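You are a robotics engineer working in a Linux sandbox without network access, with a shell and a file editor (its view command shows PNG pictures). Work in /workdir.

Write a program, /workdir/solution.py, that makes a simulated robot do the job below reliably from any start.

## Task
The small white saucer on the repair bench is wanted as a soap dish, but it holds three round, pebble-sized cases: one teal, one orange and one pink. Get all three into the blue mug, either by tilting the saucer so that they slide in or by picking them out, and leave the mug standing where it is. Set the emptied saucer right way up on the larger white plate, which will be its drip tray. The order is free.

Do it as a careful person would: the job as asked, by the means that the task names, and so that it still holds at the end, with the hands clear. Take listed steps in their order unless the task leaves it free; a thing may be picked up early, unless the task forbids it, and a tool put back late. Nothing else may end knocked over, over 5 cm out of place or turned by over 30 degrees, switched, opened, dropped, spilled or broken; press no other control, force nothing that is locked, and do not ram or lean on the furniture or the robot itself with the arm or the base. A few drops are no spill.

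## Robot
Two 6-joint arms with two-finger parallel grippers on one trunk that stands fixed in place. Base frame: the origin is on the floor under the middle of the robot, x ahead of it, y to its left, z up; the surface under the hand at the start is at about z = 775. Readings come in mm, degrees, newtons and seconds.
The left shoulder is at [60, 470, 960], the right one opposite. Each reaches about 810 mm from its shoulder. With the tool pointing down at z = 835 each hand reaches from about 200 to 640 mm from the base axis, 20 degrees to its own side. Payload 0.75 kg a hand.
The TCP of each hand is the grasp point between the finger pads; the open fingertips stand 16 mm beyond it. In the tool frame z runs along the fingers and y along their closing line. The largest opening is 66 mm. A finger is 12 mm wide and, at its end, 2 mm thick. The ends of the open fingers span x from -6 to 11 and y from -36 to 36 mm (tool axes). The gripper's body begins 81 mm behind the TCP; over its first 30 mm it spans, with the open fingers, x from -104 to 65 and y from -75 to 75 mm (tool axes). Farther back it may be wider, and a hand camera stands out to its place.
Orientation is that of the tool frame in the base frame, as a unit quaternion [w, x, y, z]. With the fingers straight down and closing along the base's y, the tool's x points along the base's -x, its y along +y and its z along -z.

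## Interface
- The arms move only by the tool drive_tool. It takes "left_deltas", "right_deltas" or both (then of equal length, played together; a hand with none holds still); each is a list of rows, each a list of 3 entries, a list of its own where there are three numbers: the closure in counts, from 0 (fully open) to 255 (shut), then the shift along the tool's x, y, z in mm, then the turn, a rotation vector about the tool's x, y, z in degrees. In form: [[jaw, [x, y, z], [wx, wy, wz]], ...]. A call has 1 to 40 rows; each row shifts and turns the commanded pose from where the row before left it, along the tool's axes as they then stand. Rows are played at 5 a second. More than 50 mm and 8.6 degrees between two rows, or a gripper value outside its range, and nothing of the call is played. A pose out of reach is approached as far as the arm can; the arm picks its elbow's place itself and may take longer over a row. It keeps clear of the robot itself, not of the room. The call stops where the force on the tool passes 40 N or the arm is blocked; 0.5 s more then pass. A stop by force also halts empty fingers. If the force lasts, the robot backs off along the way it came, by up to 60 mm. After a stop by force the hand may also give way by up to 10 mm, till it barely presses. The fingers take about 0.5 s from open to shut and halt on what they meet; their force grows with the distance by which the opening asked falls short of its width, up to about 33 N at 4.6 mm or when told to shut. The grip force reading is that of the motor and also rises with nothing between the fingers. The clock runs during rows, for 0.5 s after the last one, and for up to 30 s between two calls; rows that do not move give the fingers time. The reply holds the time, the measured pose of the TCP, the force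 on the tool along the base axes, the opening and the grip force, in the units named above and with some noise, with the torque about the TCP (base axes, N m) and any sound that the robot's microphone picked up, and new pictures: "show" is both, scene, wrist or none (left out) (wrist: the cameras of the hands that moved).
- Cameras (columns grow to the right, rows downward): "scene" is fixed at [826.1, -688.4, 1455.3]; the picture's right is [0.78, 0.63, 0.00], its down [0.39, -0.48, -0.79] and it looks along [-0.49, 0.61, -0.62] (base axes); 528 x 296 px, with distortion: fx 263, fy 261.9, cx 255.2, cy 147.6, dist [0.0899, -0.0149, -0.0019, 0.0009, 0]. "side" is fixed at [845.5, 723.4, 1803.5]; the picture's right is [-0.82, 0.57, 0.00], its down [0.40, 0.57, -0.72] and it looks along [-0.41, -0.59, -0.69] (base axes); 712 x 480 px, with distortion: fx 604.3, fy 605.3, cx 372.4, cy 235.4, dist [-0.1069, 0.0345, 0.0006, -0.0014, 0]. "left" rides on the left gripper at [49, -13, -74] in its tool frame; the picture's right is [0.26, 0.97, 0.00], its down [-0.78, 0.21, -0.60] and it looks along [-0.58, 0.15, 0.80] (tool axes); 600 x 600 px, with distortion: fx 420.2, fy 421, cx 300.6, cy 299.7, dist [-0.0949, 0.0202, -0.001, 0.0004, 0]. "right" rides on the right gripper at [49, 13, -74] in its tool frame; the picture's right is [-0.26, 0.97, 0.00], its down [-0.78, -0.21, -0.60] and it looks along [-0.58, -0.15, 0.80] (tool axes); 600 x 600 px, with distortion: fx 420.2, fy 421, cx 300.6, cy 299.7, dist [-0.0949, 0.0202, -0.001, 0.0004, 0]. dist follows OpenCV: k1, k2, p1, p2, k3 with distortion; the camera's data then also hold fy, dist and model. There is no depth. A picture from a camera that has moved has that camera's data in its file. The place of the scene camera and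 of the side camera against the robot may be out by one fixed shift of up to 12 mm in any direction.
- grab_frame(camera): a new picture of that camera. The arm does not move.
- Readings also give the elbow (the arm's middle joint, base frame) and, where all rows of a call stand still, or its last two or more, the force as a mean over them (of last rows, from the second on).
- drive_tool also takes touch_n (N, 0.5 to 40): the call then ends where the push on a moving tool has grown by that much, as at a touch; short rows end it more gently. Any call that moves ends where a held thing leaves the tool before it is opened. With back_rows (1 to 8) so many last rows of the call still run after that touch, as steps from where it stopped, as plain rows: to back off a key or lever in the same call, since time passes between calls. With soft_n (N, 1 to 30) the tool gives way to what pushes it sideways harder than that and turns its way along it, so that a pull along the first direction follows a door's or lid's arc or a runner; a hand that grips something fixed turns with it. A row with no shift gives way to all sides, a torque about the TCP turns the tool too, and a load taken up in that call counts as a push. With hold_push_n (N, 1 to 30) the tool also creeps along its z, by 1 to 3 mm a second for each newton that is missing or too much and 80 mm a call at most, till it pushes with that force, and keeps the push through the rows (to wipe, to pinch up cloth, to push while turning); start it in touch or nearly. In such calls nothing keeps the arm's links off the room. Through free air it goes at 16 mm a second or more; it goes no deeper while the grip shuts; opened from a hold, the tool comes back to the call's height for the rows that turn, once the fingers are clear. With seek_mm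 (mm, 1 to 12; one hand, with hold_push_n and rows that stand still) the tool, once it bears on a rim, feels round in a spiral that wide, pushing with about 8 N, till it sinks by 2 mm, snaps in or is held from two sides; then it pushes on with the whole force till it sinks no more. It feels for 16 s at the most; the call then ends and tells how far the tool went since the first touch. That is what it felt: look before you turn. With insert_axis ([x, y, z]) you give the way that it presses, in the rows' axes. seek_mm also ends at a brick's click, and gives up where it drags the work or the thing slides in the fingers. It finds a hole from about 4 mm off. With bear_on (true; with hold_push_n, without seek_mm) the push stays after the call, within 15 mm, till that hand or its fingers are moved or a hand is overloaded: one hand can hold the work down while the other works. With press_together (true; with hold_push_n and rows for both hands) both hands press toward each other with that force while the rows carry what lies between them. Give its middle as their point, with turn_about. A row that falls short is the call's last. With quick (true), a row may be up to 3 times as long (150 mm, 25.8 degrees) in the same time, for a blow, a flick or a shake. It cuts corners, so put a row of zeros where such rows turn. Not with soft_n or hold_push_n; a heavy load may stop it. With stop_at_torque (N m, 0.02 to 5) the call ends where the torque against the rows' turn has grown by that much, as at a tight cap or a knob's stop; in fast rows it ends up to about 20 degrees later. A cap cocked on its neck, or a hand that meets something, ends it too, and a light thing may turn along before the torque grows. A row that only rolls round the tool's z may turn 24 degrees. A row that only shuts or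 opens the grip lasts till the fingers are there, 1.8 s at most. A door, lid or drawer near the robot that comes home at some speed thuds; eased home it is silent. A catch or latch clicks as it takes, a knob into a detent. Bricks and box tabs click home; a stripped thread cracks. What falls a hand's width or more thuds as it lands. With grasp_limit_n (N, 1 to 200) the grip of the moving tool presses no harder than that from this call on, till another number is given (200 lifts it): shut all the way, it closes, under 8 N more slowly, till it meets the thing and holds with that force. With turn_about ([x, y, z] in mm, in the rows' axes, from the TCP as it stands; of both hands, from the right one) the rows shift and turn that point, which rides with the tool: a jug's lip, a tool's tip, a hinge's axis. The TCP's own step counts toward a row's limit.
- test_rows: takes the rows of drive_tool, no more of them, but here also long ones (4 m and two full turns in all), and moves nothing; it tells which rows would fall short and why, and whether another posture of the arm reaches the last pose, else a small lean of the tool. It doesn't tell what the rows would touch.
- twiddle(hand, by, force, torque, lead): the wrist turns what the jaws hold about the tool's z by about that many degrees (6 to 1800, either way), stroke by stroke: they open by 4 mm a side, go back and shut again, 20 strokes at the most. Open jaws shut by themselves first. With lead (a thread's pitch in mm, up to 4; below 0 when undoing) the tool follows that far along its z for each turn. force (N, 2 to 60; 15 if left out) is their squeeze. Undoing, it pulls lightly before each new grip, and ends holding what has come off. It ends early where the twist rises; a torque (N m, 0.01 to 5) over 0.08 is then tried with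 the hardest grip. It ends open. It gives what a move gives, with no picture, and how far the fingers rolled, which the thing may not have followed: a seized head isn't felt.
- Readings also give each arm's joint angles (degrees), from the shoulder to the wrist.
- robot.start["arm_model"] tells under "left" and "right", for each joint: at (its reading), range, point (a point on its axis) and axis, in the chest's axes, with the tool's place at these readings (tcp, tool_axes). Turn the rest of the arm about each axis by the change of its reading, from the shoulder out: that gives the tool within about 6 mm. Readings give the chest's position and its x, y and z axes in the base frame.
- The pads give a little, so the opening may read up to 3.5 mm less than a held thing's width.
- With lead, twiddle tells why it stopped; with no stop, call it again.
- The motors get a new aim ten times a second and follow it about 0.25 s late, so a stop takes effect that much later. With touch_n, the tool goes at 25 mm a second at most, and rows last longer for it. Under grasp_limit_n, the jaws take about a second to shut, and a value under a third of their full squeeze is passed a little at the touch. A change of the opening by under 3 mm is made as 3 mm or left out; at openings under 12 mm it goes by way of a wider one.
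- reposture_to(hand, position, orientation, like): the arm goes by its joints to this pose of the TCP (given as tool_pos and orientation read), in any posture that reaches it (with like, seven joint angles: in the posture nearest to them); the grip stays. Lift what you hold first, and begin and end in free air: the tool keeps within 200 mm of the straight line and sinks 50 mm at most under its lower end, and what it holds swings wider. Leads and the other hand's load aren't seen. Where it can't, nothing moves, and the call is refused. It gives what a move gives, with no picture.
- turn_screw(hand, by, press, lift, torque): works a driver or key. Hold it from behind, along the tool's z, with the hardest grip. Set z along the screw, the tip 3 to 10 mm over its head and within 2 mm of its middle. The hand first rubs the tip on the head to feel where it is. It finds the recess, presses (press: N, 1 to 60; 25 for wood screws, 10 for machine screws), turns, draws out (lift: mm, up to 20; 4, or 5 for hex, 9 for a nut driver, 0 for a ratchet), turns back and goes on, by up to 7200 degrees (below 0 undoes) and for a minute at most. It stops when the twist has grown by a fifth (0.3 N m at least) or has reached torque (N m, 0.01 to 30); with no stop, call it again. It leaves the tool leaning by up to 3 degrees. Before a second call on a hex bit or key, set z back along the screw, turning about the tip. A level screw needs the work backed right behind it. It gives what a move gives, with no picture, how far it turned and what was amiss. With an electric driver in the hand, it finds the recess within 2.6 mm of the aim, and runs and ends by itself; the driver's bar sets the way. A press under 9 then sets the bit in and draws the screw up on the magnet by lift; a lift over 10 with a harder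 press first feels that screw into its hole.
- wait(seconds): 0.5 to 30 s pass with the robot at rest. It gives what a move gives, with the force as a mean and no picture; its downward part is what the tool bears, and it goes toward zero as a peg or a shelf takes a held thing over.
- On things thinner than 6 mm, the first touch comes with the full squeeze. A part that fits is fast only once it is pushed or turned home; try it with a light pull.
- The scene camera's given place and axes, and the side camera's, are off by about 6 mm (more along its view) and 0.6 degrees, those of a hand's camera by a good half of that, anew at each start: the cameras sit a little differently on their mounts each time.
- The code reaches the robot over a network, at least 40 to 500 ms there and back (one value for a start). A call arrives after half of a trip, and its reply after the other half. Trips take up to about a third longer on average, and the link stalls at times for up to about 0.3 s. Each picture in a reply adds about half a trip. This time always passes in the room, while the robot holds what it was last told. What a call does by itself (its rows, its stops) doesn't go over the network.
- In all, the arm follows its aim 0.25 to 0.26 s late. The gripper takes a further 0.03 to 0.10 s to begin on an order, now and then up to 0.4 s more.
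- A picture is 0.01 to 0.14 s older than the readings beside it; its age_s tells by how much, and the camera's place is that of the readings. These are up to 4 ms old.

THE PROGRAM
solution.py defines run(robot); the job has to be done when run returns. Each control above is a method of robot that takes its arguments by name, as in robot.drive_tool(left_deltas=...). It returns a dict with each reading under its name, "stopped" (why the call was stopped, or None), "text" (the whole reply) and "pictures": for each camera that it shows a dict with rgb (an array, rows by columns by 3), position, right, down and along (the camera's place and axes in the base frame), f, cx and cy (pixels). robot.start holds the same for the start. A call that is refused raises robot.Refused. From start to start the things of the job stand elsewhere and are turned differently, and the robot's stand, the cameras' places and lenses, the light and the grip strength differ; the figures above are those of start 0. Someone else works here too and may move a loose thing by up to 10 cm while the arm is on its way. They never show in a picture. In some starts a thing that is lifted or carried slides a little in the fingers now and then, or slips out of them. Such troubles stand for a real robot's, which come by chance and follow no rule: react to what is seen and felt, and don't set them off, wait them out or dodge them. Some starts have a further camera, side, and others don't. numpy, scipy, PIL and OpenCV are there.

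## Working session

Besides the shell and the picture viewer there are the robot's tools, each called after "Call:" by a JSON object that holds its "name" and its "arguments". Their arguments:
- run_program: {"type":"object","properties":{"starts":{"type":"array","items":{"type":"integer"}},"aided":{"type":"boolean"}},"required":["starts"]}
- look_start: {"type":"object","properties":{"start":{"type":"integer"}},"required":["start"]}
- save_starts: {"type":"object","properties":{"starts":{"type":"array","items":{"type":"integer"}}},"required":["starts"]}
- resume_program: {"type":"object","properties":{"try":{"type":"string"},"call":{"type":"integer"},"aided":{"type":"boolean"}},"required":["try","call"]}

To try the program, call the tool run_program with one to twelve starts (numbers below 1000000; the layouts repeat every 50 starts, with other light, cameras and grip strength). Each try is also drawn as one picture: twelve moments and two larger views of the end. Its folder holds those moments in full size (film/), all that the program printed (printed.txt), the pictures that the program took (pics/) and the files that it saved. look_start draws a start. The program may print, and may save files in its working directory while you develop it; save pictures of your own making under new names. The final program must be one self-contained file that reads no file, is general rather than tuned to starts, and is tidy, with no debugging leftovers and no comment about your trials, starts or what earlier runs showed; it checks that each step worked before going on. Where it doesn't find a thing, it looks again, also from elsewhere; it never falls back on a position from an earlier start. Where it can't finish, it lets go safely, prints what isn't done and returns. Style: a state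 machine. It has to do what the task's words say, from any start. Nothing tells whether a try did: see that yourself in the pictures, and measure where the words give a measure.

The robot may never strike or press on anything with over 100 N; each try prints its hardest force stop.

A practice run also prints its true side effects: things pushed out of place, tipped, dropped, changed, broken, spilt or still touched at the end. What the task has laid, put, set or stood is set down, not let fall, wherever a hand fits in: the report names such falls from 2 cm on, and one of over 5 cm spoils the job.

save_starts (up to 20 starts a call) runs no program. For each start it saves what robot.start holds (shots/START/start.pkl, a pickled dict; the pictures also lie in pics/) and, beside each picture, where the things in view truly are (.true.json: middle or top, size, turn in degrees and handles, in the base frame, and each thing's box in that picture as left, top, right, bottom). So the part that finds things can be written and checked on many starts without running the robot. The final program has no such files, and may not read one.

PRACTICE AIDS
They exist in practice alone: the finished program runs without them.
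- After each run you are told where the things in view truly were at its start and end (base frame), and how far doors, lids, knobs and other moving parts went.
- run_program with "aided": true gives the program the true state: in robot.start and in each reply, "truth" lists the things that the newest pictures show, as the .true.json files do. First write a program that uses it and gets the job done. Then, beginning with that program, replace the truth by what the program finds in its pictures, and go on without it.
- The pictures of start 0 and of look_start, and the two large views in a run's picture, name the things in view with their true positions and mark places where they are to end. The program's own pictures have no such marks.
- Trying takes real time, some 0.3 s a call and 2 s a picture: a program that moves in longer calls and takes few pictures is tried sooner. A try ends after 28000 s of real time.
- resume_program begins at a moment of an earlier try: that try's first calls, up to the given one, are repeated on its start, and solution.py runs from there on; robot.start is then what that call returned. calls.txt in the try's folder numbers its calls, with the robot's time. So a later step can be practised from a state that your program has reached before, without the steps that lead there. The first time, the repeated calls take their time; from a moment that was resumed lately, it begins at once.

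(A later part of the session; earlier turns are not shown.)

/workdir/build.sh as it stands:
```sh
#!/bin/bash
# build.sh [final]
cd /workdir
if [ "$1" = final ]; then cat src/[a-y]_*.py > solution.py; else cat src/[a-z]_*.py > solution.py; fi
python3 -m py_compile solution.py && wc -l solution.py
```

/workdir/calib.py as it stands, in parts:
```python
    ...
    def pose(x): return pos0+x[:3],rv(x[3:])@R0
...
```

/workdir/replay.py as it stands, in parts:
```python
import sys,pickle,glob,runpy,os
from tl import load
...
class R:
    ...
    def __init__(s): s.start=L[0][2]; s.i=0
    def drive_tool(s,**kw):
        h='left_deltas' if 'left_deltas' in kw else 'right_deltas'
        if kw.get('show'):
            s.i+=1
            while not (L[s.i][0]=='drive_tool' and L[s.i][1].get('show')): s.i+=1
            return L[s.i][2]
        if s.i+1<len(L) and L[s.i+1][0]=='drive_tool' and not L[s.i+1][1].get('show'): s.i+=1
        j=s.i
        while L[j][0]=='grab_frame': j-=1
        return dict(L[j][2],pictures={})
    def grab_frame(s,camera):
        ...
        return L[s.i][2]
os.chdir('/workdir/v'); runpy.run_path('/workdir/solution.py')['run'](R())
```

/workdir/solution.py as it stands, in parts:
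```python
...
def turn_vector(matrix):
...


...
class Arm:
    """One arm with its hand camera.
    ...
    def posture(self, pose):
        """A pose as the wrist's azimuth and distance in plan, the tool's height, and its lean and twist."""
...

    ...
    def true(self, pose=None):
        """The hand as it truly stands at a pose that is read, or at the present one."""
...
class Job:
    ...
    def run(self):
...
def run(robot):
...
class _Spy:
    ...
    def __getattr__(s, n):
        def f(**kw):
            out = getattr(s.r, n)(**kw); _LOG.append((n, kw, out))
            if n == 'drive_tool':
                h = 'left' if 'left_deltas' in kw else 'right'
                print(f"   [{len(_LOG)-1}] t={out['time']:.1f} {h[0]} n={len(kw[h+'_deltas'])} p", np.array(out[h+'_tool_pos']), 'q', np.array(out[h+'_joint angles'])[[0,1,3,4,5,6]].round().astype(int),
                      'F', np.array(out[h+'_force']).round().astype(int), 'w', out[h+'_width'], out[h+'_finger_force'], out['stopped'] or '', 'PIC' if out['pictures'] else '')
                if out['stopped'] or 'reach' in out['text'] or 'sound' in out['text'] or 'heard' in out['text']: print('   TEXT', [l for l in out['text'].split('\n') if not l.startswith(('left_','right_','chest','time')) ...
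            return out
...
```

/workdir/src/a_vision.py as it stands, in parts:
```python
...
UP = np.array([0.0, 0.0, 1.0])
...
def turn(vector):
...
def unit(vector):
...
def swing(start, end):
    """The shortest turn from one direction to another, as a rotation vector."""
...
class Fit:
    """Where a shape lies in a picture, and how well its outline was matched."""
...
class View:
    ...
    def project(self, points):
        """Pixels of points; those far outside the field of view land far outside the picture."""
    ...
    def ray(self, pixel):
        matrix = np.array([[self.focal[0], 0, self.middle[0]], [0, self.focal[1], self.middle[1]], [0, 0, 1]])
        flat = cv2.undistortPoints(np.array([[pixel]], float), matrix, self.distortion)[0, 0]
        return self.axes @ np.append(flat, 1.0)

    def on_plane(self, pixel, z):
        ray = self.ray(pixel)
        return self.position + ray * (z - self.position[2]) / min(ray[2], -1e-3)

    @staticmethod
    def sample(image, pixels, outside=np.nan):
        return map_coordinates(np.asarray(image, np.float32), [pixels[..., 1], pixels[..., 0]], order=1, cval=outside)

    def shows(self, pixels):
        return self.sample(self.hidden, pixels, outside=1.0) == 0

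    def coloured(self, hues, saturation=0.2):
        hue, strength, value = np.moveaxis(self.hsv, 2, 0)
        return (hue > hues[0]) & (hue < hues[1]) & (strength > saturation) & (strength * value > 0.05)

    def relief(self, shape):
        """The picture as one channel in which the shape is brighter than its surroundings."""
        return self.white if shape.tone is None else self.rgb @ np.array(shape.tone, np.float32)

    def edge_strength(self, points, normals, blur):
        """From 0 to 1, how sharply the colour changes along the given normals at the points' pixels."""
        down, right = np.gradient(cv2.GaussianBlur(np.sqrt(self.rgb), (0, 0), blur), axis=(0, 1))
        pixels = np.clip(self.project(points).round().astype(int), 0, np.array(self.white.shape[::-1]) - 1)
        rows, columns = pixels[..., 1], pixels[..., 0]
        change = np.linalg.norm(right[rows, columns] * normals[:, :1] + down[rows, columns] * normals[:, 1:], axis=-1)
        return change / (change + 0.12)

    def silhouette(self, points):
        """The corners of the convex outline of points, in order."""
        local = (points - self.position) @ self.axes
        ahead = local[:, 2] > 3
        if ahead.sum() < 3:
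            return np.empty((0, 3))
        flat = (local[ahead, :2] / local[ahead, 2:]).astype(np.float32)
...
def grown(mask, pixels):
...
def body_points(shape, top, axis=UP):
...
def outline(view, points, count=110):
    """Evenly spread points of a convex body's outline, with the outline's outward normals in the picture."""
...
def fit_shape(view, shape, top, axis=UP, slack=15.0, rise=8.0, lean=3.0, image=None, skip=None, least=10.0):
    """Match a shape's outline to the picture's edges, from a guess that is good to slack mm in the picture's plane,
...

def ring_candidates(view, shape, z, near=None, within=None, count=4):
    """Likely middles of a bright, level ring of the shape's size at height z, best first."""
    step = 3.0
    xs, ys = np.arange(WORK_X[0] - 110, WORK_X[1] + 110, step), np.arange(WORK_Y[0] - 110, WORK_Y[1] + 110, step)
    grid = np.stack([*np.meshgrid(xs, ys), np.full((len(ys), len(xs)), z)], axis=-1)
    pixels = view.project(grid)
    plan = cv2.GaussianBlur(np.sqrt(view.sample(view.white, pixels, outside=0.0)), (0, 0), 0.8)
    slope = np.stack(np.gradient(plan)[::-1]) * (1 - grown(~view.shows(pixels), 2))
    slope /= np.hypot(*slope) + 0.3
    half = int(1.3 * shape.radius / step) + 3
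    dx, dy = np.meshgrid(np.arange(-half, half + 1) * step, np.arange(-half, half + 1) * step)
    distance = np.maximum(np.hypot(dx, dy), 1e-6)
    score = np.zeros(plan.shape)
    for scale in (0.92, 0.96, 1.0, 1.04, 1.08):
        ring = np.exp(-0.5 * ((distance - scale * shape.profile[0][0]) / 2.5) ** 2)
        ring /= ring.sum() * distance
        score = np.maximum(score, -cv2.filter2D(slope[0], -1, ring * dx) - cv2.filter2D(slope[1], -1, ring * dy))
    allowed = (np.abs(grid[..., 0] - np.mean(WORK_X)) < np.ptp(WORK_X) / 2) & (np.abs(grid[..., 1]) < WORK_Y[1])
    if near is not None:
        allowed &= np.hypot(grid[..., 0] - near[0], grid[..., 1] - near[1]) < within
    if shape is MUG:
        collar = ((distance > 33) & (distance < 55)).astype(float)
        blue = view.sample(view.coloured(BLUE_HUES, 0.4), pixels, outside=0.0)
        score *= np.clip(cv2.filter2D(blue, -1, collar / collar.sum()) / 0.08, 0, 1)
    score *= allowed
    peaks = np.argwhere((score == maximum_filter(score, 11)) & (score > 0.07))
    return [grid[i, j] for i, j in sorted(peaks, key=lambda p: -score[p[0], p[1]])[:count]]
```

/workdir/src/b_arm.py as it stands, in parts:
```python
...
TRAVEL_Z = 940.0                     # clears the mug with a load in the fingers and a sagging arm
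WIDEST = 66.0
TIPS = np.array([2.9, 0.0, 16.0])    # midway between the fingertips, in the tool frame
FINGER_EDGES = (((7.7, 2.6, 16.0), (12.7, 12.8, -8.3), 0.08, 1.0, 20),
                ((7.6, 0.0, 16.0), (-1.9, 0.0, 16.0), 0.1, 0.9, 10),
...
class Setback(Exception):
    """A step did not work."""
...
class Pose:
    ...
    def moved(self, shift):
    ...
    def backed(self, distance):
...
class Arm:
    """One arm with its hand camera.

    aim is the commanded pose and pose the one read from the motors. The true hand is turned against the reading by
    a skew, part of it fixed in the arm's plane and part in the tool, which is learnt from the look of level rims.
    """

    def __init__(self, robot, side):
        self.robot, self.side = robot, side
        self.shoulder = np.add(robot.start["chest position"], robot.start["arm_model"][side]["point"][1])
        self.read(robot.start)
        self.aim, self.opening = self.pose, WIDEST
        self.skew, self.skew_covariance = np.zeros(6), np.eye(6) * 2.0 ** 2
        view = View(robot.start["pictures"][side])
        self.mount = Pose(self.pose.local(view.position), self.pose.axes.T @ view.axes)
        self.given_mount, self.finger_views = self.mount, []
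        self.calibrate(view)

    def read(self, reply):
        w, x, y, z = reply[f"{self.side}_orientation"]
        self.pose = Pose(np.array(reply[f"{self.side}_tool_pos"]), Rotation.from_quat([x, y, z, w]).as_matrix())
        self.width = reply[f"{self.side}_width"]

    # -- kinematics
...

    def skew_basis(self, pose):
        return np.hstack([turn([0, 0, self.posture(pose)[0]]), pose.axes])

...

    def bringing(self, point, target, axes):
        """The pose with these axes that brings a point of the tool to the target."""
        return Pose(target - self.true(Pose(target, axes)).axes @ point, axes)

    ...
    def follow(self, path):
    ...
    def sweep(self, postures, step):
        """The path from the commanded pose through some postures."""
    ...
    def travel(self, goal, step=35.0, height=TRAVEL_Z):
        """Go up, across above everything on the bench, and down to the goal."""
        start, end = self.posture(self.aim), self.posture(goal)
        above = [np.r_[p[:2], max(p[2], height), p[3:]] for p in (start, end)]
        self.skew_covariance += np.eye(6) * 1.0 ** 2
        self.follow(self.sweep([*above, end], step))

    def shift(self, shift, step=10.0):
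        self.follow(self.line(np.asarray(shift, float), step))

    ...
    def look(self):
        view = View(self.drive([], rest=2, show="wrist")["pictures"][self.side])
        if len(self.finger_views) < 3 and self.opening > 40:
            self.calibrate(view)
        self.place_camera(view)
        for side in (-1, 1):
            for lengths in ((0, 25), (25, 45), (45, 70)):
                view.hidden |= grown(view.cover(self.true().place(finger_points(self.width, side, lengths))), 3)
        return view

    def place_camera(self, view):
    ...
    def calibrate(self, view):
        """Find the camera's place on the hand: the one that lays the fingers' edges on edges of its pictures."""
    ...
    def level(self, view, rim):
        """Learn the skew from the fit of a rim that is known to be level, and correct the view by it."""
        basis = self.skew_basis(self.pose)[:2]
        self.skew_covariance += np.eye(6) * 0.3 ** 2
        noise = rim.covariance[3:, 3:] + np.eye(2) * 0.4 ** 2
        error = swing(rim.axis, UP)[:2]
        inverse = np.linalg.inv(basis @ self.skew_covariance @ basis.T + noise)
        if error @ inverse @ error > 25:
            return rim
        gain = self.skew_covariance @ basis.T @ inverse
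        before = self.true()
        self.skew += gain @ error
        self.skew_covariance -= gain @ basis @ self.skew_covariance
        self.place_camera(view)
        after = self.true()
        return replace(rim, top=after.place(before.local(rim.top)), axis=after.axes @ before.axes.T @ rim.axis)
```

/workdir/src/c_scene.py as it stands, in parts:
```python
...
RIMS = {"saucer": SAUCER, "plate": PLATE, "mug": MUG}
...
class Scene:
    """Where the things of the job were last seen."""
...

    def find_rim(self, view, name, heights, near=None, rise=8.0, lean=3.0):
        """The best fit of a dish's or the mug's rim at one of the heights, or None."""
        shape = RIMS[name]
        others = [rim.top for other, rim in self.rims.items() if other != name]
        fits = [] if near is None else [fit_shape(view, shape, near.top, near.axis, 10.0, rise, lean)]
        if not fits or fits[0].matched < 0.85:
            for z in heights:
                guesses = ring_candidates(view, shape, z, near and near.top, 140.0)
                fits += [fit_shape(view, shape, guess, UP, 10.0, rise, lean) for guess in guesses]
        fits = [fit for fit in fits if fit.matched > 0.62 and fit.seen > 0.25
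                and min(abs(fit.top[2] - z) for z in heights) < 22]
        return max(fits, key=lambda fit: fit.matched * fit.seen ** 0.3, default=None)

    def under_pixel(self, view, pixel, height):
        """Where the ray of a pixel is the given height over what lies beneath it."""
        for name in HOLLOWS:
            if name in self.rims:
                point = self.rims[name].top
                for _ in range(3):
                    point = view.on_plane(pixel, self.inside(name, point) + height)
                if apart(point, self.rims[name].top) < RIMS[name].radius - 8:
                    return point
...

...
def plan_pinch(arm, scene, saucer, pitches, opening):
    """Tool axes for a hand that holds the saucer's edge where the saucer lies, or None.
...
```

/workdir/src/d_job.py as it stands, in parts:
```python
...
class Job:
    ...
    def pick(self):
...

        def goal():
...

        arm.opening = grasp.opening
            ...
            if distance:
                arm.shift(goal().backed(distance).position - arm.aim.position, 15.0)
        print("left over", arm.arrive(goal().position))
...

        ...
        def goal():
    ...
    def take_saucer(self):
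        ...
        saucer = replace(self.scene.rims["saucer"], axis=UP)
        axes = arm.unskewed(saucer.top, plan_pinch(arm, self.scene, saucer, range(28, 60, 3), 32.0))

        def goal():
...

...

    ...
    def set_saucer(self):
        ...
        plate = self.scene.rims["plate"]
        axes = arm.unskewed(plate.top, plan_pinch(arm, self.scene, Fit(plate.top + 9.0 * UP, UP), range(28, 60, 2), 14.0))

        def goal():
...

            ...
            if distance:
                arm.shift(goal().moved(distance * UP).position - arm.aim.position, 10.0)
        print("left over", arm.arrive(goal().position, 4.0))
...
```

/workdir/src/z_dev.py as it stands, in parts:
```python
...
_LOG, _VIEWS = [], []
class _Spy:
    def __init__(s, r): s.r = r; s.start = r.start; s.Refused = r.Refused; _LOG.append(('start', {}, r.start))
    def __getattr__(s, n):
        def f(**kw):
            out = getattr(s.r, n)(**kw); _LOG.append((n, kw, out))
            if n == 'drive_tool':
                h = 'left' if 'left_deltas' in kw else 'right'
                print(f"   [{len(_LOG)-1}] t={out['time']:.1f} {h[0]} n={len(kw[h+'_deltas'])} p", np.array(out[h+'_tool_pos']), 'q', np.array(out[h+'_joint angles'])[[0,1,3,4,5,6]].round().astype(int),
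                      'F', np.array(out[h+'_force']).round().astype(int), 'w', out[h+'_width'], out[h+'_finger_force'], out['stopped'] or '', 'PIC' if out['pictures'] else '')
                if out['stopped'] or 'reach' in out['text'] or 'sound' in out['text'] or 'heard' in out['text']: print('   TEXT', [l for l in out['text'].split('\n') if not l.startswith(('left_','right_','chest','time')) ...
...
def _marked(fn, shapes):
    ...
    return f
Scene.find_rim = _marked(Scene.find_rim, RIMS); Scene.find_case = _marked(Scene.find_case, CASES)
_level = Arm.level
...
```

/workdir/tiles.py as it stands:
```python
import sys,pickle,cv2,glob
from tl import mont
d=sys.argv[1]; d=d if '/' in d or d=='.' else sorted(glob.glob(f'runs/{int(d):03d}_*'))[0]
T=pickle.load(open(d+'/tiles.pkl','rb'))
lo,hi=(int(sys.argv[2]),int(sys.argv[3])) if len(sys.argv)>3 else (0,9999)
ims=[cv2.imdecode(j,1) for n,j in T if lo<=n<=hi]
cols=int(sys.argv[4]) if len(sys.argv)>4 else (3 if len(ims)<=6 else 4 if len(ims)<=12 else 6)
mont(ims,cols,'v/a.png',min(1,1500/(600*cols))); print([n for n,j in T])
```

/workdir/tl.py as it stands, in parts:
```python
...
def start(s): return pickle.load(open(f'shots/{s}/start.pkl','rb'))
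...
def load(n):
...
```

```bash
cd /workdir; python3 - <<'EOF'
p='src/z_dev.py'; s=open(p).read()
s=s.replace("""    def __init__(s, r): s.r = r; s.start = r.start; s.Refused = r.Refused; _LOG.append(('start', {}, r.start))
""","""    def __init__(s, r):
        s.r = r; s.start = dict(r.start); s.Refused = r.Refused; s.start['pictures'] = dict(s.start['pictures'])
        if 'scene' not in s.start['pictures']:
            for c in ('left', 'right', 'scene', 'side'):
                if c not in s.start['pictures']:
                    o = r.grab_frame(camera=c); s.start['pictures'].update(o['pictures']); s.start['truth'] = s.start.get('truth', []) + o.get('truth', [])
        _LOG.append(('start', {}, s.start))
""")
open(p,'w').write(s)
EOF
./build.sh
```

```text
1040 solution.py
```

Call:
{"name": "resume_program", "arguments": {"try": "009_start0", "call": 79, "aided": true}}

```text
start 0: the program ran to its end; ended at 204 s after 10 calls; force stops 0; side effects: none; picture: runs/011_start0/film.png
truly, at the start (base frame, mm): earplug case middle [480.0, -91.0, 836.0], turned -90.0 degrees; mug middle [406.0, 208.0, 822.0], turned -94.0 degrees; earplug case middle [500.0, -58.0, 836.0], turned -90.0 degrees; earplug case middle [460.0, -58.0, 836.0], turned -90.0 degrees; saucer middle [480.0, -70.0, 830.0], turned -90.0 degrees; side plate middle [457.0, -307.0, 785.0], turned -71.0 degrees; duct tape middle [480.0, -70.0, 799.0], turned -90.0 degrees; valve middle [680.0, -280.0, 820.0], turned -90.0 degrees; valve middle [680.0, -350.0, 820.0], turned -90.0 degrees; valve middle [680.0, -420.0, 820.0], turned -90.0 degrees; fume extractor switch middle [690.0, -511.0, 908.0], turned to -0.0 degrees (shut 0.0, open 36.0); valve tray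 middle [680.0, -350.0, 783.0], turned -90.0 degrees; nine volt battery middle [662.0, -140.0, 787.0], turned -90.0 degrees; nine volt battery middle [662.0, -70.0, 787.0], turned -90.0 degrees; fume extractor middle [700.0, -514.0, 835.0], turned -20.0 degrees
truly, at the end (base frame, mm): mug middle [406.0, 208.0, 822.0], turned -94.0 degrees; earplug case middle [397.0, 234.0, 819.0], turned -91.0 degrees; saucer middle [479.0, -69.0, 830.0], turned -91.0 degrees; side plate middle [457.0, -307.0, 785.0], turned -71.0 degrees; duct tape middle [480.0, -70.0, 799.0], turned -90.0 degrees; nine volt battery middle [662.0, -140.0, 787.0], turned -90.0 degrees; valve middle [680.0, -280.0, 820.0], turned -90.0 degrees; nine volt battery middle [662.0, -70.0, 787.0], turned -90.0 degrees; valve middle [680.0, -350.0, 820.0], turned -90.0 degrees; valve tray middle [680.0, -350.0, 783.0], turned -90.0 degrees; battery tray middle [700.0, -70.0, 781.0], turned -90.0 degrees; nine volt battery middle [662.0, 0.0, 787.0], turned -90.0 degrees; aa cell middle [737.0, -160.0, 786.0], turned -90.0 degrees; aa cell middle [737.0, -115.0, 786.0], turned -90.0 degrees; valve middle [680.0, -420.0, 820.0], turned -90.0 degrees; aa cell middle [737.0, -70.0, 786.0], turned -90.0 degrees
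truly, parts that move: fume extractor switch turns from 0 (shut) to 36 (open) degrees: -0 at the start, -0 to -0 on the way, -0 at the end
STATE _truth_survey
STATE take_saucer
   [1] t=187.7 l n=17 p [ 303.8  405.9 1077.7] q [ 14 -20 107   0  93  -1] F [13 -5  6] w 66.0 0.0  
   [2] t=190.5 r n=10 p [ 434.7 -293.   973.8] q [ 25  26  72   1 102   3] F [-19 -10  -4] w 66.0 0.0  
   [3] t=191.7 r n=2 p [ 434.8 -292.8  973.9] q [ 25  26  72   1 102   3] F [-16  -9  -4] w 66.0 0.0  PIC
      plate [ 463.3 -284.9  795.1] tilt [ 6.  -0.6] m 1.00 s 0.86 sd [0.5 0.6 1.1 0.9 0.9] 0.1s
      -> [ 461.7 -302.2  794.9] skew [-2.4  1.4  0.   2.3  1.3  0.8] mount [ 46.7   9.9 -67.2]
   [4] t=195.5 r n=9 p [ 410.7 -106.1 1004.5] q [46 31 55  0 94  3] F [-2 -3  0] w 66.0 0.1  
   [5] t=196.8 r n=2 p [ 410.6 -106.  1004.3] q [46 31 55  0 94  3] F [-1 -3  1] w 66.0 0.1  PIC
      saucer [482.  -59.  844.4] tilt [ 1.5 -2.6] m 1.00 s 0.92 sd [0.6 0.4 1.3 0.5 0.5] 0.0s
      -> [475.8 -63.1 840.7] skew [-2.   2.7  0.   2.   2.6  1.1] mount [ 46.7   9.9 -67.2]
   [6] t=202.5 r n=16 p [ 410.  -216.2  882.6] q [ 17  18 134 116  52 -66] F [3 3 7] w 32.0 0.0  
   [7] t=203.7 r n=2 p [ 410.1 -216.3  882.3] q [ 17  18 134 116  52 -66] F [3 2 6] w 32.0 0.2  PIC
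      saucer NOT FOUND 0.3s
Traceback (most recent call last):
  File "solution.py", line 1028, in run
    try: _run(_Spy(robot))
         ~~~~^^^^^^^^^^^^^
  File "solution.py", line 968, in run
    Job(robot).run()
    ~~~~~~~~~~~~~~^^
  File "solution.py", line 964, in run
    state = state()
  File "solution.py", line 899, in take_saucer
    raise Setback("the saucer is not where it was")
<run_path>.Setback: the saucer is not where it was
```

```bash
cd /workdir; python3 tiles.py 11; ls runs/011_start0/pics
```

```text
[3, 5, 7]
106_left.json
106_left.png
107_right.json
107_right.png
108_scene.json
108_scene.png
109_side.json
109_side.png
112_right.json
112_right.png
115_right.json
115_right.png
118_right.json
118_right.png
```

View /workdir/v/a.png

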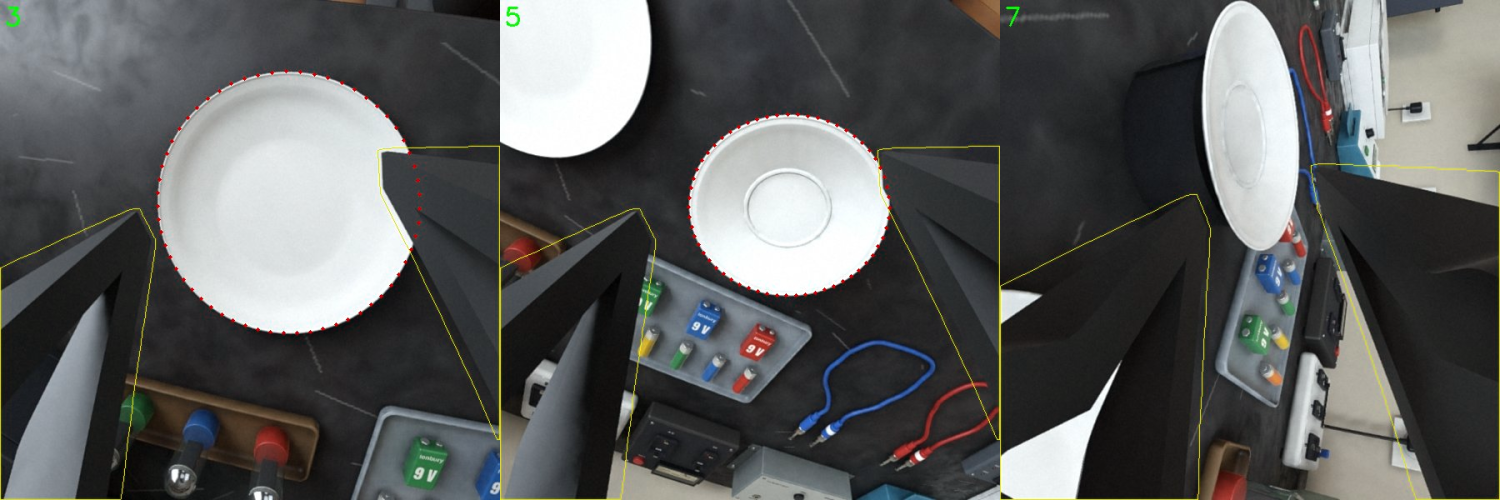

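```bash
cd /workdir; python3 - <<'EOF'
p='src/a_vision.py'; s=open(p).read()
s=s.replace('''def ring_candidates(''','''def slid(view, shape, known):
    """A known rim's top and axis after its outline has been slid and scaled to where the picture shows it best."""
    edge, normals = outline(view, body_points(shape, known.top, known.axis), 60)
    if len(edge) == 0:
        return known.top, known.axis
    centre, image = view.project(known.top), cv2.GaussianBlur(np.sqrt(view.white), (0, 0), 2.0)
    usable = (grown(view.hidden, 3) == 0) & (cv2.blur(np.ones_like(image), (3, 3), borderType=cv2.BORDER_CONSTANT) > 0.99)
    slope = np.stack(np.gradient(image)[::-1], axis=-1) * usable[..., None]
    slope /= np.linalg.norm(slope, axis=-1, keepdims=True) + 0.25
    span = np.linspace(-0.2, 0.2, 43) * view.focal[0]
    trials = np.array(list(itertools.product(span, span, np.linspace(0.88, 1.12, 9))))
    pixels = centre + (view.project(edge) - centre) * trials[:, None, 2:] + trials[:, None, :2]
    pixels = np.clip(pixels.round().astype(int), 0, np.array(image.shape[::-1]) - 1)
    best = trials[np.argmin(np.sum(slope[pixels[..., 1], pixels[..., 0]] * normals, axis=(1, 2)))]
    sight = known.top - view.position
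    correction = turn(swing(unit(sight), unit(view.ray(centre + best[:2]))))
    return view.position + correction @ sight / best[2], correction @ known.axis


def ring_candidates(''')
open(p,'w').write(s)
p='src/c_scene.py'; s=open(p).read()
a=s.index("    def find_rim"); b=s.index("    def under_pixel")
s=s[:a]+'''    @staticmethod
    def find_rim(view, name, heights, near=None, rise=8.0, lean=3.0):
        """The best fit of a dish's or the mug's rim at about one of the heights, or None."""
        shape = RIMS[name]

        def guesses():
            if near:
                yield near.top, near.axis
                yield slid(view, shape, near)
            for z in heights:
                yield from ((top, UP) for top in ring_candidates(view, shape, z, near and near.top, 140.0))

        fits = []
        for top, axis in guesses():
            fit = fit_shape(view, shape, top, axis, 10.0, rise, lean)
            if fit.matched > 0.62 and fit.seen > 0.25 and min(abs(fit.top[2] - z) for z in heights) < 3.5 * rise + 10:
                fits.append(fit)
                if near and fit.matched > 0.88:
                    break
        return max(fits, key=lambda fit: fit.matched * fit.seen ** 0.3, default=None)

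'''+s[b:]
open(p,'w').write(s)
p='src/z_dev.py'; s=open(p).read()
s=s.replace("Scene.find_rim = _marked(Scene.find_rim, RIMS)","_fr = Scene.find_rim; Scene.find_rim = _marked(lambda self, *a, **k: _fr(*a, **k), RIMS)")
open(p,'w').write(s)
EOF
./build.sh; python3 replay.py 11 2>&1 | head -24
```

```text
1067 solution.py
STATE _truth_survey
STATE take_saucer
   [1] t=187.7 l n=17 p [ 303.8  405.9 1077.7] q [ 14 -20 107   0  93  -1] F [13 -5  6] w 66.0 0.0  
   [2] t=190.5 r n=10 p [ 434.7 -293.   973.8] q [ 25  26  72   1 102   3] F [-19 -10  -4] w 66.0 0.0  
   [3] t=191.7 r n=2 p [ 434.8 -292.8  973.9] q [ 25  26  72   1 102   3] F [-16  -9  -4] w 66.0 0.0  PIC
      plate [ 463.3 -284.9  795.1] tilt [ 6.  -0.6] m 1.00 s 0.86 sd [0.5 0.6 1.1 0.9 0.9] 0.0s
      -> [ 461.7 -302.2  794.9] skew [-2.4  1.4  0.   2.3  1.3  0.8] mount [ 46.7   9.9 -67.2]
   [4] t=195.5 r n=9 p [ 410.7 -106.1 1004.5] q [46 31 55  0 94  3] F [-2 -3  0] w 66.0 0.1  
   [5] t=196.8 r n=2 p [ 410.6 -106.  1004.3] q [46 31 55  0 94  3] F [-1 -3  1] w 66.0 0.1  PIC
      saucer [482.  -59.  844.4] tilt [ 1.5 -2.6] m 1.00 s 0.92 sd [0.6 0.4 1.3 0.5 0.5] 0.0s
      -> [475.8 -63.1 840.7] skew [-2.   2.7  0.   2.   2.6  1.1] mount [ 46.7   9.9 -67.2]
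   [6] t=202.5 r n=16 p [ 410.  -216.2  882.6] q [ 17  18 134 116  52 -66] F [3 3 7] w 32.0 0.0  
   [7] t=203.7 r n=2 p [ 410.1 -216.3  882.3] q [ 17  18 134 116  52 -66] F [3 2 6] w 32.0 0.2  PIC
      saucer [481.6 -96.4 811. ] tilt [-6.5  4.8] m 1.00 s 1.00 sd [0.6 0.8 0.7 0.2 0.2] 0.2s
      -> [479.7 -85.8 830.2] skew [-1.4 -2.4  0.  -1.9  5.9  1.5] mount [ 46.7   9.9 -67.2]
   [8] t=203.7 r n=5 p [ 410.1 -216.3  882.3] q [ 17  18 134 116  52 -66] F [3 2 6] w 32.0 0.2  
Traceback (most recent call last):
  File "/workdir/solution.py", line 1055, in run
    try: _run(_Spy(robot))
         ~~~~^^^^^^^^^^^^^
  File "/workdir/solution.py", line 995, in run
    Job(robot).run()
    ~~~~~~~~~~~~~~^^
  File "/workdir/solution.py", line 991, in run
```

```bash
cd /workdir; cat > skews.py <<'EOF'
import sys,os,io,contextlib; sys.path.insert(0,'/workdir')
import solution as S, numpy as np
from tl import load
exec(open('replay.py').read().split("L=load")[0].replace("import sys,pickle,glob,runpy,os","import glob"))
src=open('replay.py').read(); 
for n in sys.argv[1:]:
    L=load(n); exec(src[src.index('class R'):src.index("os.chdir")])
    rows=[]
    old=S.Arm.level
    def lv(self,view,rim):
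        tot=S.turn_vector(S.turn(S.swing(rim.axis,S.UP))@self.true().axes@self.pose.axes.T); p=self.posture(self.pose)
        q=[o for k,kw,o in S._LOG if k=='drive_tool'][-1][self.side+'_joint angles']
        rows.append((self.side[0],np.round(q)[[0,1,3,4,5,6]].astype(int),(S.turn([0,0,-p[0]])@tot)[:2],np.sqrt(np.diag(rim.covariance))[3:],'innov',S.swing(rim.axis,S.UP)[:2])); return old(self,view,rim)
    S.Arm.level=lv; S.FIRST='inspect' if int(n)<10 else 'take_saucer'; S._LOG.clear()
    os.chdir('/workdir/v')
    with contextlib.redirect_stdout(io.StringIO()): S.run(R())
    S.Arm.level=old
    for r in sorted(rows,key=lambda r:r[0]): print(*r)
EOF
python3 skews.py 9 11
```

```text
l [55 32 46  0 92  3] [-3.1  0.3] [0.4 0.4] innov [-1.5  2.7]
l [ 58  37  61 -15  55  31] [-3.1  0.6] [0.2 0.3] innov [0.6 0.6]
l [ 58  48  53 -15  52  31] [-2.9  0.5] [0.2 0.2] innov [ 0.1 -0.2]
l [35 16 87  0 78  0] [-3.2 -1. ] [1.4 1.7] innov [-1.4 -1.5]
l [35 17 92  0 70  0] [-2.4 -1.1] [1.2 1.2] innov [ 0.1 -1.3]
l [35 17 88  1 76  0] [-4.1 -1.4] [0.8 0.8] innov [-1.6  0.2]
l [57 28 45  0 97  4] [-3.1  0.4] [0.4 0.5] innov [1.4 0.8]
r [ 25  26  72   1 102   3] [-5.2  3.1] [0.9 0.9] innov [-6.   0.6]
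r [46 31 55  0 94  3] [-3.8  5.7] [0.5 0.5] innov [-1.5  2.6]
r [ 17  18 134 116  52 -66] [ 2.4 -1. ] [0.2 0.2] innov [ 6.5 -4.8]
```

```bash
cd /workdir; python3 - <<'EOF'
p='src/b_arm.py'; s=open(p).read()
s=s.replace('''    aim is the commanded pose and pose the one read from the motors. The true hand is turned against the reading by
    a skew, part of it fixed in the arm's plane and part in the tool, which is learnt from the look of level rims.
''','''    aim is the commanded pose and pose the one read from the motors. The true hand leans against the reading by a
    skew that changes with the posture; it is learnt from the look of level rims.
''')
s=s.replace("self.skew, self.skew_covariance = np.zeros(6), np.eye(6) * 2.0 ** 2","self.skew, self.skew_covariance, self.looked_from = np.zeros(2), np.eye(2) * SKEW ** 2, self.posture(self.pose)")
s=s.replace("WIDEST = 66.0\n","WIDEST = 66.0\nSKEW = 3.2                           # how far the true hand commonly leans from its reading, about each level axis\n")
a=s.index("    def skew_basis"); b=s.index("    def bringing")
s=s[:a]+'''    def skew_turn(self, pose):
        return turn(turn([0, 0, self.posture(pose)[0]])[:, :2] @ self.skew)

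    def true(self, pose=None):
        """The hand as it truly stands at a pose that is read, or at the present one."""
        pose = pose or self.pose
        return Pose(pose.position, self.skew_turn(pose) @ pose.axes)

    def unskewed(self, axes):
        """The axes to command near the present pose so that the hand truly has the given ones."""
        return self.skew_turn(self.pose).T @ axes

'''+s[b:]
s=s.replace("        self.skew_covariance += np.eye(6) * 1.0 ** 2\n","")
s=s.replace('''    def shift(self''','''    def glide(self, goal, step=15.0):
        self.follow(self.sweep([self.posture(goal)], step))

    def shift(self''')
s=s.replace('''            self.calibrate(view)
        self.place_camera(view)
''','''            self.calibrate(view)
        posture = self.posture(self.pose)
        kept = np.exp(-0.005 - np.linalg.norm((posture - self.looked_from) / [400, 2000, 2000, 200, 200, 200]))
        self.skew, self.looked_from = kept * self.skew, posture
        self.skew_covariance = kept ** 2 * self.skew_covariance + (1 - kept ** 2) * np.eye(2) * SKEW ** 2
        self.place_camera(view)
''')
a=s.index("        basis = self.skew_basis(self.pose)[:2]"); b=s.index("        self.place_camera(view)\n        after")
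s=s[:a]+'''        basis = turn([0, 0, self.posture(self.pose)[0]])[:2, :2]
        error = swing(rim.axis, UP)[:2]
        inverse = np.linalg.inv(basis @ self.skew_covariance @ basis.T + rim.covariance[3:, 3:] + np.eye(2) * 0.3 ** 2)
        if error @ inverse @ error > 20:
            return rim
        gain, before = self.skew_covariance @ basis.T @ inverse, self.true()
        self.skew = self.skew + gain @ error
        self.skew_covariance = self.skew_covariance - gain @ basis @ self.skew_covariance
'''+s[b:]
open(p,'w').write(s)
p='src/d_job.py'; s=open(p).read()
s=s.replace('''        axes = arm.unskewed(saucer.top, plan_pinch(arm, self.scene, saucer, range(28, 60, 3), 32.0))
''','''        axes = wanted = plan_pinch(arm, self.scene, saucer, range(28, 60, 3), 32.0)
''')
s=s.replace('''                raise Setback("the saucer is not where it was")
            if distance:
                arm.shift(goal().backed(distance).position - arm.aim.position, 15.0)
''','''                raise Setback("the saucer is not where it was")
            if distance:
                axes = arm.unskewed(wanted)
                arm.glide(goal().backed(distance))
''')
s=s.replace('''        axes = arm.unskewed(plate.top, plan_pinch(arm, self.scene, Fit(plate.top + 9.0 * UP, UP), range(28, 60, 2), 14.0))
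''','''        axes = arm.unskewed(plan_pinch(arm, self.scene, Fit(plate.top + 9.0 * UP, UP), range(28, 60, 2), 14.0))
''')
s=s.replace("arm.shift(goal().backed(distance).position - arm.aim.position, 15.0)","arm.glide(goal().backed(distance))")
s=s.replace("arm.shift(goal().moved(distance * UP).position - arm.aim.position, 10.0)","arm.glide(goal().moved(distance * UP), 10.0)")
open(p,'w').write(s)
EOF
./build.sh; python3 replay.py 11 2>&1 | head -16
```

```text
1072 solution.py
STATE _truth_survey
STATE take_saucer
   [1] t=187.7 l n=17 p [ 303.8  405.9 1077.7] q [ 14 -20 107   0  93  -1] F [13 -5  6] w 66.0 0.0  
   [2] t=190.5 r n=10 p [ 434.7 -293.   973.8] q [ 25  26  72   1 102   3] F [-19 -10  -4] w 66.0 0.0  
   [3] t=191.7 r n=2 p [ 434.8 -292.8  973.9] q [ 25  26  72   1 102   3] F [-16  -9  -4] w 66.0 0.0  PIC
      plate [ 463.3 -284.9  795.1] tilt [ 6.  -0.6] m 1.00 s 0.86 sd [0.5 0.6 1.1 0.9 0.9] 0.0s
      -> [ 461.7 -302.3  794.9] skew [-4.8  2.8] mount [ 46.7   9.9 -67.2]
   [4] t=195.5 r n=9 p [ 410.7 -106.1 1004.5] q [46 31 55  0 94  3] F [-2 -3  0] w 66.0 0.1  
   [5] t=196.8 r n=2 p [ 410.6 -106.  1004.3] q [46 31 55  0 94  3] F [-1 -3  1] w 66.0 0.1  PIC
      saucer [481.  -56.7 844.7] tilt [ 1.9 -2.5] m 1.00 s 0.91 sd [0.6 0.4 1.3 0.5 0.5] 0.0s
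      -> [474.8 -61.8 840.6] skew [-3.9  5.3] mount [ 46.7   9.9 -67.2]
   [6] t=202.5 r n=16 p [ 410.  -216.2  882.6] q [ 17  18 134 116  52 -66] F [3 3 7] w 32.0 0.0  
   [7] t=203.7 r n=2 p [ 410.1 -216.3  882.3] q [ 17  18 134 116  52 -66] F [3 2 6] w 32.0 0.2  PIC
      saucer [487.8 -98.3 814.3] tilt [-6.1  2.9] m 1.00 s 1.00 sd [0.7 0.8 0.6 0.2 0.2] 0.1s
      -> [490.9 -92.2 830.9] skew [ 2.3 -1. ] mount [ 46.7   9.9 -67.2]
   [8] t=203.7 r n=5 p [ 410.1 -216.3  882.3] q [ 17  18 134 116  52 -66] F [3 2 6] w 32.0 0.2  
```

Call:
{"name": "resume_program", "arguments": {"try": "009_start0", "call": 79, "aided": true}}

```text
start 0: the program ran to its end; ended at 259 s after 37 calls; force stops 0; side effects: none; picture: runs/012_start0/film.png
truly, at the start (base frame, mm): earplug case middle [480.0, -91.0, 836.0], turned -90.0 degrees; mug middle [406.0, 208.0, 822.0], turned -94.0 degrees; earplug case middle [500.0, -58.0, 836.0], turned -90.0 degrees; earplug case middle [460.0, -58.0, 836.0], turned -90.0 degrees; saucer middle [480.0, -70.0, 830.0], turned -90.0 degrees; side plate middle [457.0, -307.0, 785.0], turned -71.0 degrees; duct tape middle [480.0, -70.0, 799.0], turned -90.0 degrees; valve middle [680.0, -280.0, 820.0], turned -90.0 degrees; valve middle [680.0, -350.0, 820.0], turned -90.0 degrees; valve middle [680.0, -420.0, 820.0], turned -90.0 degrees; fume extractor switch middle [690.0, -511.0, 908.0], turned to -0.0 degrees (shut 0.0, open 36.0); valve tray middle [680.0, -350.0, 783.0], turned -90.0 degrees; nine volt battery middle [662.0, -140.0, 787.0], turned -90.0 degrees; nine volt battery middle [662.0, -70.0, 787.0], turned -90.0 degrees; fume extractor middle [700.0, -514.0, 835.0], turned -20.0 degrees
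truly, at the end (base frame, mm): mug middle [406.0, 208.0, 822.0], turned -94.0 degrees; earplug case middle [397.0, 234.0, 819.0], turned -91.0 degrees; saucer middle [466.0, -279.0, 791.0], turned -116.0 degrees; side plate middle [457.0, -307.0, 785.0], turned -71.0 degrees; cartridge fuse middle [596.0, 452.0, 780.0], turned -90.0 degrees; fume extractor switch middle [690.0, -511.0, 908.0], turned to -0.0 degrees (shut 0.0, open 36.0)
truly, parts that move: fume extractor switch turns from 0 (shut) to 36 (open) degrees: -0 at the start, -0 to -0 on the way, -0 at the end
ilt [-11.   12.1] m 0.95 s 0.38 sd [4.8 3.7 3.9 0.5 0.9] 0.1s
held [ 4.7 27.6 68.1] [ -1.6  53.8 -19.7]
      plate NOT FOUND 0.3s
   [18] t=228.6 r n=6 p [ 420.9 -355.   853.1] q [  0  11 142 110  38 -60] F [2 1 6] w 1.6 32.9  
   [19] t=229.9 r n=2 p [ 420.7 -355.   852.8] q [  0  11 142 110  38 -60] F [2 1 5] w 1.6 32.8  PIC
      saucer [ 463.4 -302.4  836.9] tilt [-10.9  11. ] m 0.98 s 0.37 sd [5.  4.  4.  0.6 0.9] 0.0s
held [ 3.9 26.6 64.2] [ -1.8  53.7 -19.8]
      plate NOT FOUND 0.3s
   [20] t=232.9 r n=8 p [ 419.6 -351.   826.3] q [  1  17 142 118  40 -68] F [-7 -1  6] w 1.6 32.9  
   [21] t=234.1 r n=2 p [ 422.5 -350.5  827. ] q [  1  17 142 118  40 -68] F [-10  -1   5] w 1.6 32.9  
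left over [ 1.  -0.6 -0.3]
   [22] t=235.4 r n=2 p [ 422.9 -350.5  827. ] q [  1  17 142 118  40 -68] F [-10  -2   5] w 1.6 33.6  PIC
      saucer [ 467.8 -296.2  808.9] tilt [-10.7  11.1] m 1.00 s 0.39 sd [4.5 3.6 3.7 0.5 0.9] 0.0s
held [ 3.6 26.8 67.5] [ -1.5  53.6 -20.2]
   [23] t=237.7 r n=5 p [ 423.7 -350.5  827.2] q [  1  17 141 118  40 -68] F [-5  0  3] w 13.8 0.3  
   [24] t=238.9 r n=2 p [ 423.8 -350.4  827.2] q [  1  17 141 118  40 -68] F [-5 -1  5] w 13.8 0.9  PIC
      saucer [ 526.  -272.7  824.8] tilt [2.4 8.2] m 0.77 s 0.51 sd [11.6  9.2  4.   0.5  0.8] 0.3s
held [-23.3  71.9 103.9] [ -8.4  48.  -30.1]
drop 19.225045242894453
   [25] t=241.5 r n=6 p [ 422.3 -350.7  807. ] q [  1  22 141 121  42 -73] F [-9  1  8] w 13.8 0.3  
   [26] t=242.8 r n=2 p [ 422.7 -350.8  807.2] q [  1  22 141 121  42 -73] F [-8  0  7] w 13.8 1.0  PIC
      saucer [ 511.1 -283.7  817. ] tilt [1.  7.7] m 0.75 s 0.48 sd [13.2 11.   3.9  0.5  0.8] 0.4s
held [-20.9  72.   82.5] [ -7.   48.4 -29.8]
   [27] t=245.8 r n=8 p [ 404.5 -371.8  812.7] q [ -4  19 145 116  43 -73] F [ 10   2 -13] w 13.8 0.1  
   [28] t=247.0 r n=2 p [ 404.3 -371.8  812.8] q [ -4  19 145 116  43 -73] F [  9   1 -13] w 13.8 0.1  PIC
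   [29] t=249.1 r n=5 p [ 391.4 -386.4  864.8] q [ -8   6 147 100  42 -56] F [ 12   0 -11] w 13.8 0.1  
   [30] t=253.4 r n=17 p [ 439.6 -288.7  971.9] q [ 25  28  70   1 103   3] F [-18  -9  -4] w 65.8 0.1  
   [31] t=254.6 r n=2 p [ 439.7 -288.6  972. ] q [ 25  28  70   1 103   3] F [-16  -9  -5] w 65.8 0.1  PIC
      plate [ 463.2 -281.7  794.8] tilt [6.9 0. ] m 0.86 s 0.87 sd [0.7 0.6 1.3 0.9 1.2] 0.5s
      -> [ 463.3 -300.8  795.1] skew [-4.6  2.3] mount [ 46.7  10.  -67.2]
   [32] t=258.2 r n=10 p [ 299.2 -404.4 1077.7] q [ 15 -21 108   0  94   0] F [11  4  5] w 65.8 0.0
```

```bash
cd /workdir; sed -n 10,48p runs/012_start0/printed.txt; python3 tiles.py 12 7 99 4
```

```text
      saucer [481.1 -56.1 844.7] tilt [ 2.2 -2.5] m 1.00 s 0.92 sd [0.6 0.4 1.3 0.5 0.5] 0.0s
      -> [474.8 -61.7 840.4] skew [-4.   5.4] mount [ 46.7  10.  -67.2]
   [6] t=203.2 r n=16 p [ 418.3 -213.   893.1] q [ 17  16 129 104  46 -51] F [3 2 6] w 32.0 0.0  
   [7] t=204.4 r n=2 p [ 418.3 -213.5  891.9] q [ 17  16 129 104  46 -51] F [1 2 6] w 32.0 0.2  PIC
      saucer [490.7 -98.1 819.9] tilt [-5.7  2.1] m 1.00 s 0.93 sd [0.6 0.7 0.7 0.2 0.2] 0.2s
      -> [493.2 -91.9 833.9] skew [2.  0.1] mount [ 46.7  10.  -67.2]
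   [8] t=206.7 r n=5 p [ 452.7 -197.3  853.7] q [ 18  26 121 106  44 -54] F [-11  -6   7] w 32.0 0.0  
   [9] t=207.9 r n=2 p [ 453.  -197.1  853.8] q [ 18  26 121 106  44 -54] F [-9 -6  6] w 32.0 0.0  PIC
      saucer [492.  -88.3 833.1] tilt [-0.2  0.1] m 1.00 s 0.61 sd [1.3 1.  0.7 0.2 0.3] 0.0s
      -> [492.  -88.3 833.5] skew [ 2.1 -0.1] mount [ 46.7  10.  -67.2]
   [10] t=211.1 r n=10 p [ 469.8 -155.8  830.9] q [ 24  33 113 110  41 -54] F [-10  -7   6] w 32.0 0.1  
left over [-0.9 -0.8  1.6]
   [11] t=212.3 r n=2 p [ 469.9 -155.5  830.9] q [ 24  33 113 110  41 -54] F [-8 -6  6] w 32.0 0.1  PIC
      saucer [488.7 -87.3 833.8] tilt [-0.3  0.6] m 1.00 s 0.56 sd [1.  0.5 0.4 0.2 0.3] 0.0s
      -> [488.6 -87.3 834.3] skew [ 2.  -0.7] mount [ 46.7  10.  -67.2]
   [12] t=214.6 r n=5 p [ 470.5 -154.1  832.5] q [ 24  33 113 111  41 -55] F [-4 -4  4] w 2.3 33.0  
   [13] t=215.8 r n=2 p [ 470.5 -154.   832.5] q [ 24  33 113 111  41 -55] F [-3 -3  4] w 2.3 33.2  PIC
      saucer [489.1 -86.6 834.5] tilt [ 0.2 -0. ] m 1.00 s 0.36 sd [2.5 3.8 2.  0.8 0.6] 0.0s
held [ 5.7 33.9 60.9] [ -0.8  50.8 -26.6]
   [14] t=218.3 r n=7 p [ 466.9 -156.2  881. ] q [ 24  25 113  98  38 -39] F [  8   4 -12] w 1.6 32.4  
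   [15] t=219.6 r n=2 p [ 466.9 -156.3  881.3] q [ 24  25 113  98  38 -39] F [  8   3 -12] w 1.6 33.1  PIC
      saucer [487.9 -86.7 871.3] tilt [-7.3  5.2] m 1.00 s 0.39 sd [2.9 4.9 2.9 0.8 0.6] 0.3s
held [ 3.8 27.1 68.1] [ -1.6  53.5 -20.5]
STATE set_saucer
   [16] t=224.8 r n=19 p [ 418.6 -354.1  890.5] q [  0   3 141  97  36 -43] F [10  0 -4] w 1.6 32.9  
   [17] t=226.0 r n=2 p [ 418.4 -354.2  890.4] q [  0   3 141  97  36 -43] F [10  0 -5] w 1.6 32.7  PIC
      saucer [ 462.6 -298.2  872.3] tilt [-11.   12.1] m 0.95 s 0.38 sd [4.8 3.7 3.9 0.5 0.9] 0.1s
held [ 4.7 27.6 68.1] [ -1.6  53.8 -19.7]
      plate NOT FOUND 0.3s
   [18] t=228.6 r n=6 p [ 420.9 -355.   853.1] q [  0  11 142 110  38 -60] F [2 1 6] w 1.6 32.9  
   [19] t=229.9 r n=2 p [ 420.7 -355.   852.8] q [  0  11 142 110  38 -60] F [2 1 5] w 1.6 32.8  PIC
      saucer [ 463.4 -302.4  836.9] tilt [-10.9  11. ] m 0.98 s 0.37 sd [5.  4.  4.  0.6 0.9] 0.0s
held [ 3.9 26.6 64.2] [ -1.8  53.7 -19.8]
      plate NOT FOUND 0.3s
   [20] t=232.9 r n=8 p [ 419.6 -351.   826.3] q [  1  17 142 118  40 -68] F [-7 -1  6] w 1.6 32.9  
   [21] t=234.1 r n=2 p [ 422.5 -350.5  827. ] q [  1  17 142 118  40 -68] F [-10  -1   5] w 1.6 32.9  
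left over [ 1.  -0.6 -0.3]
   [22] t=235.4 r n=2 p [ 422.9 -350.5  827. ] q [  1  17 142 118  40 -68] F [-10  -2   5] w 1.6 33.6  PIC
      saucer [ 467.8 -296.2  808.9] tilt [-10.7  11.1] m 1.00 s 0.39 sd [4.5 3.6 3.7 0.5 0.9] 0.0s
[3, 5, 7, 9, 11, 13, 15, 17, 19, 22, 24, 26, 28, 31]
```

View /workdir/v/a.png

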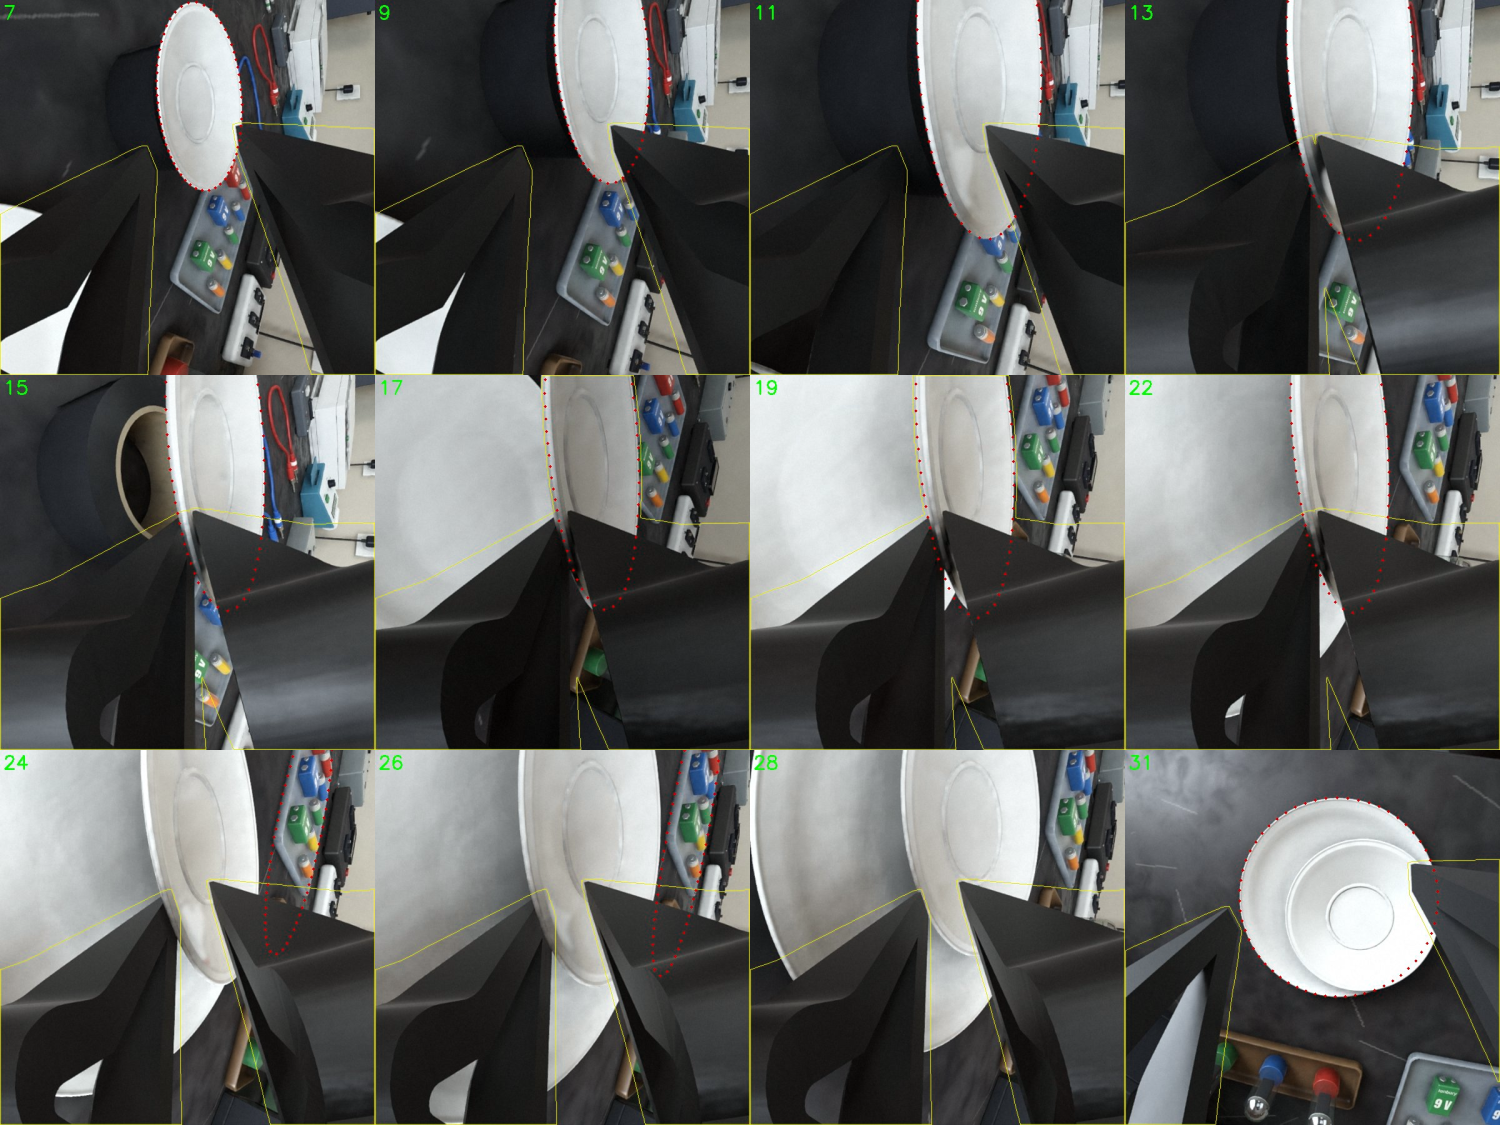

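View /workdir/runs/012_start0/film.png

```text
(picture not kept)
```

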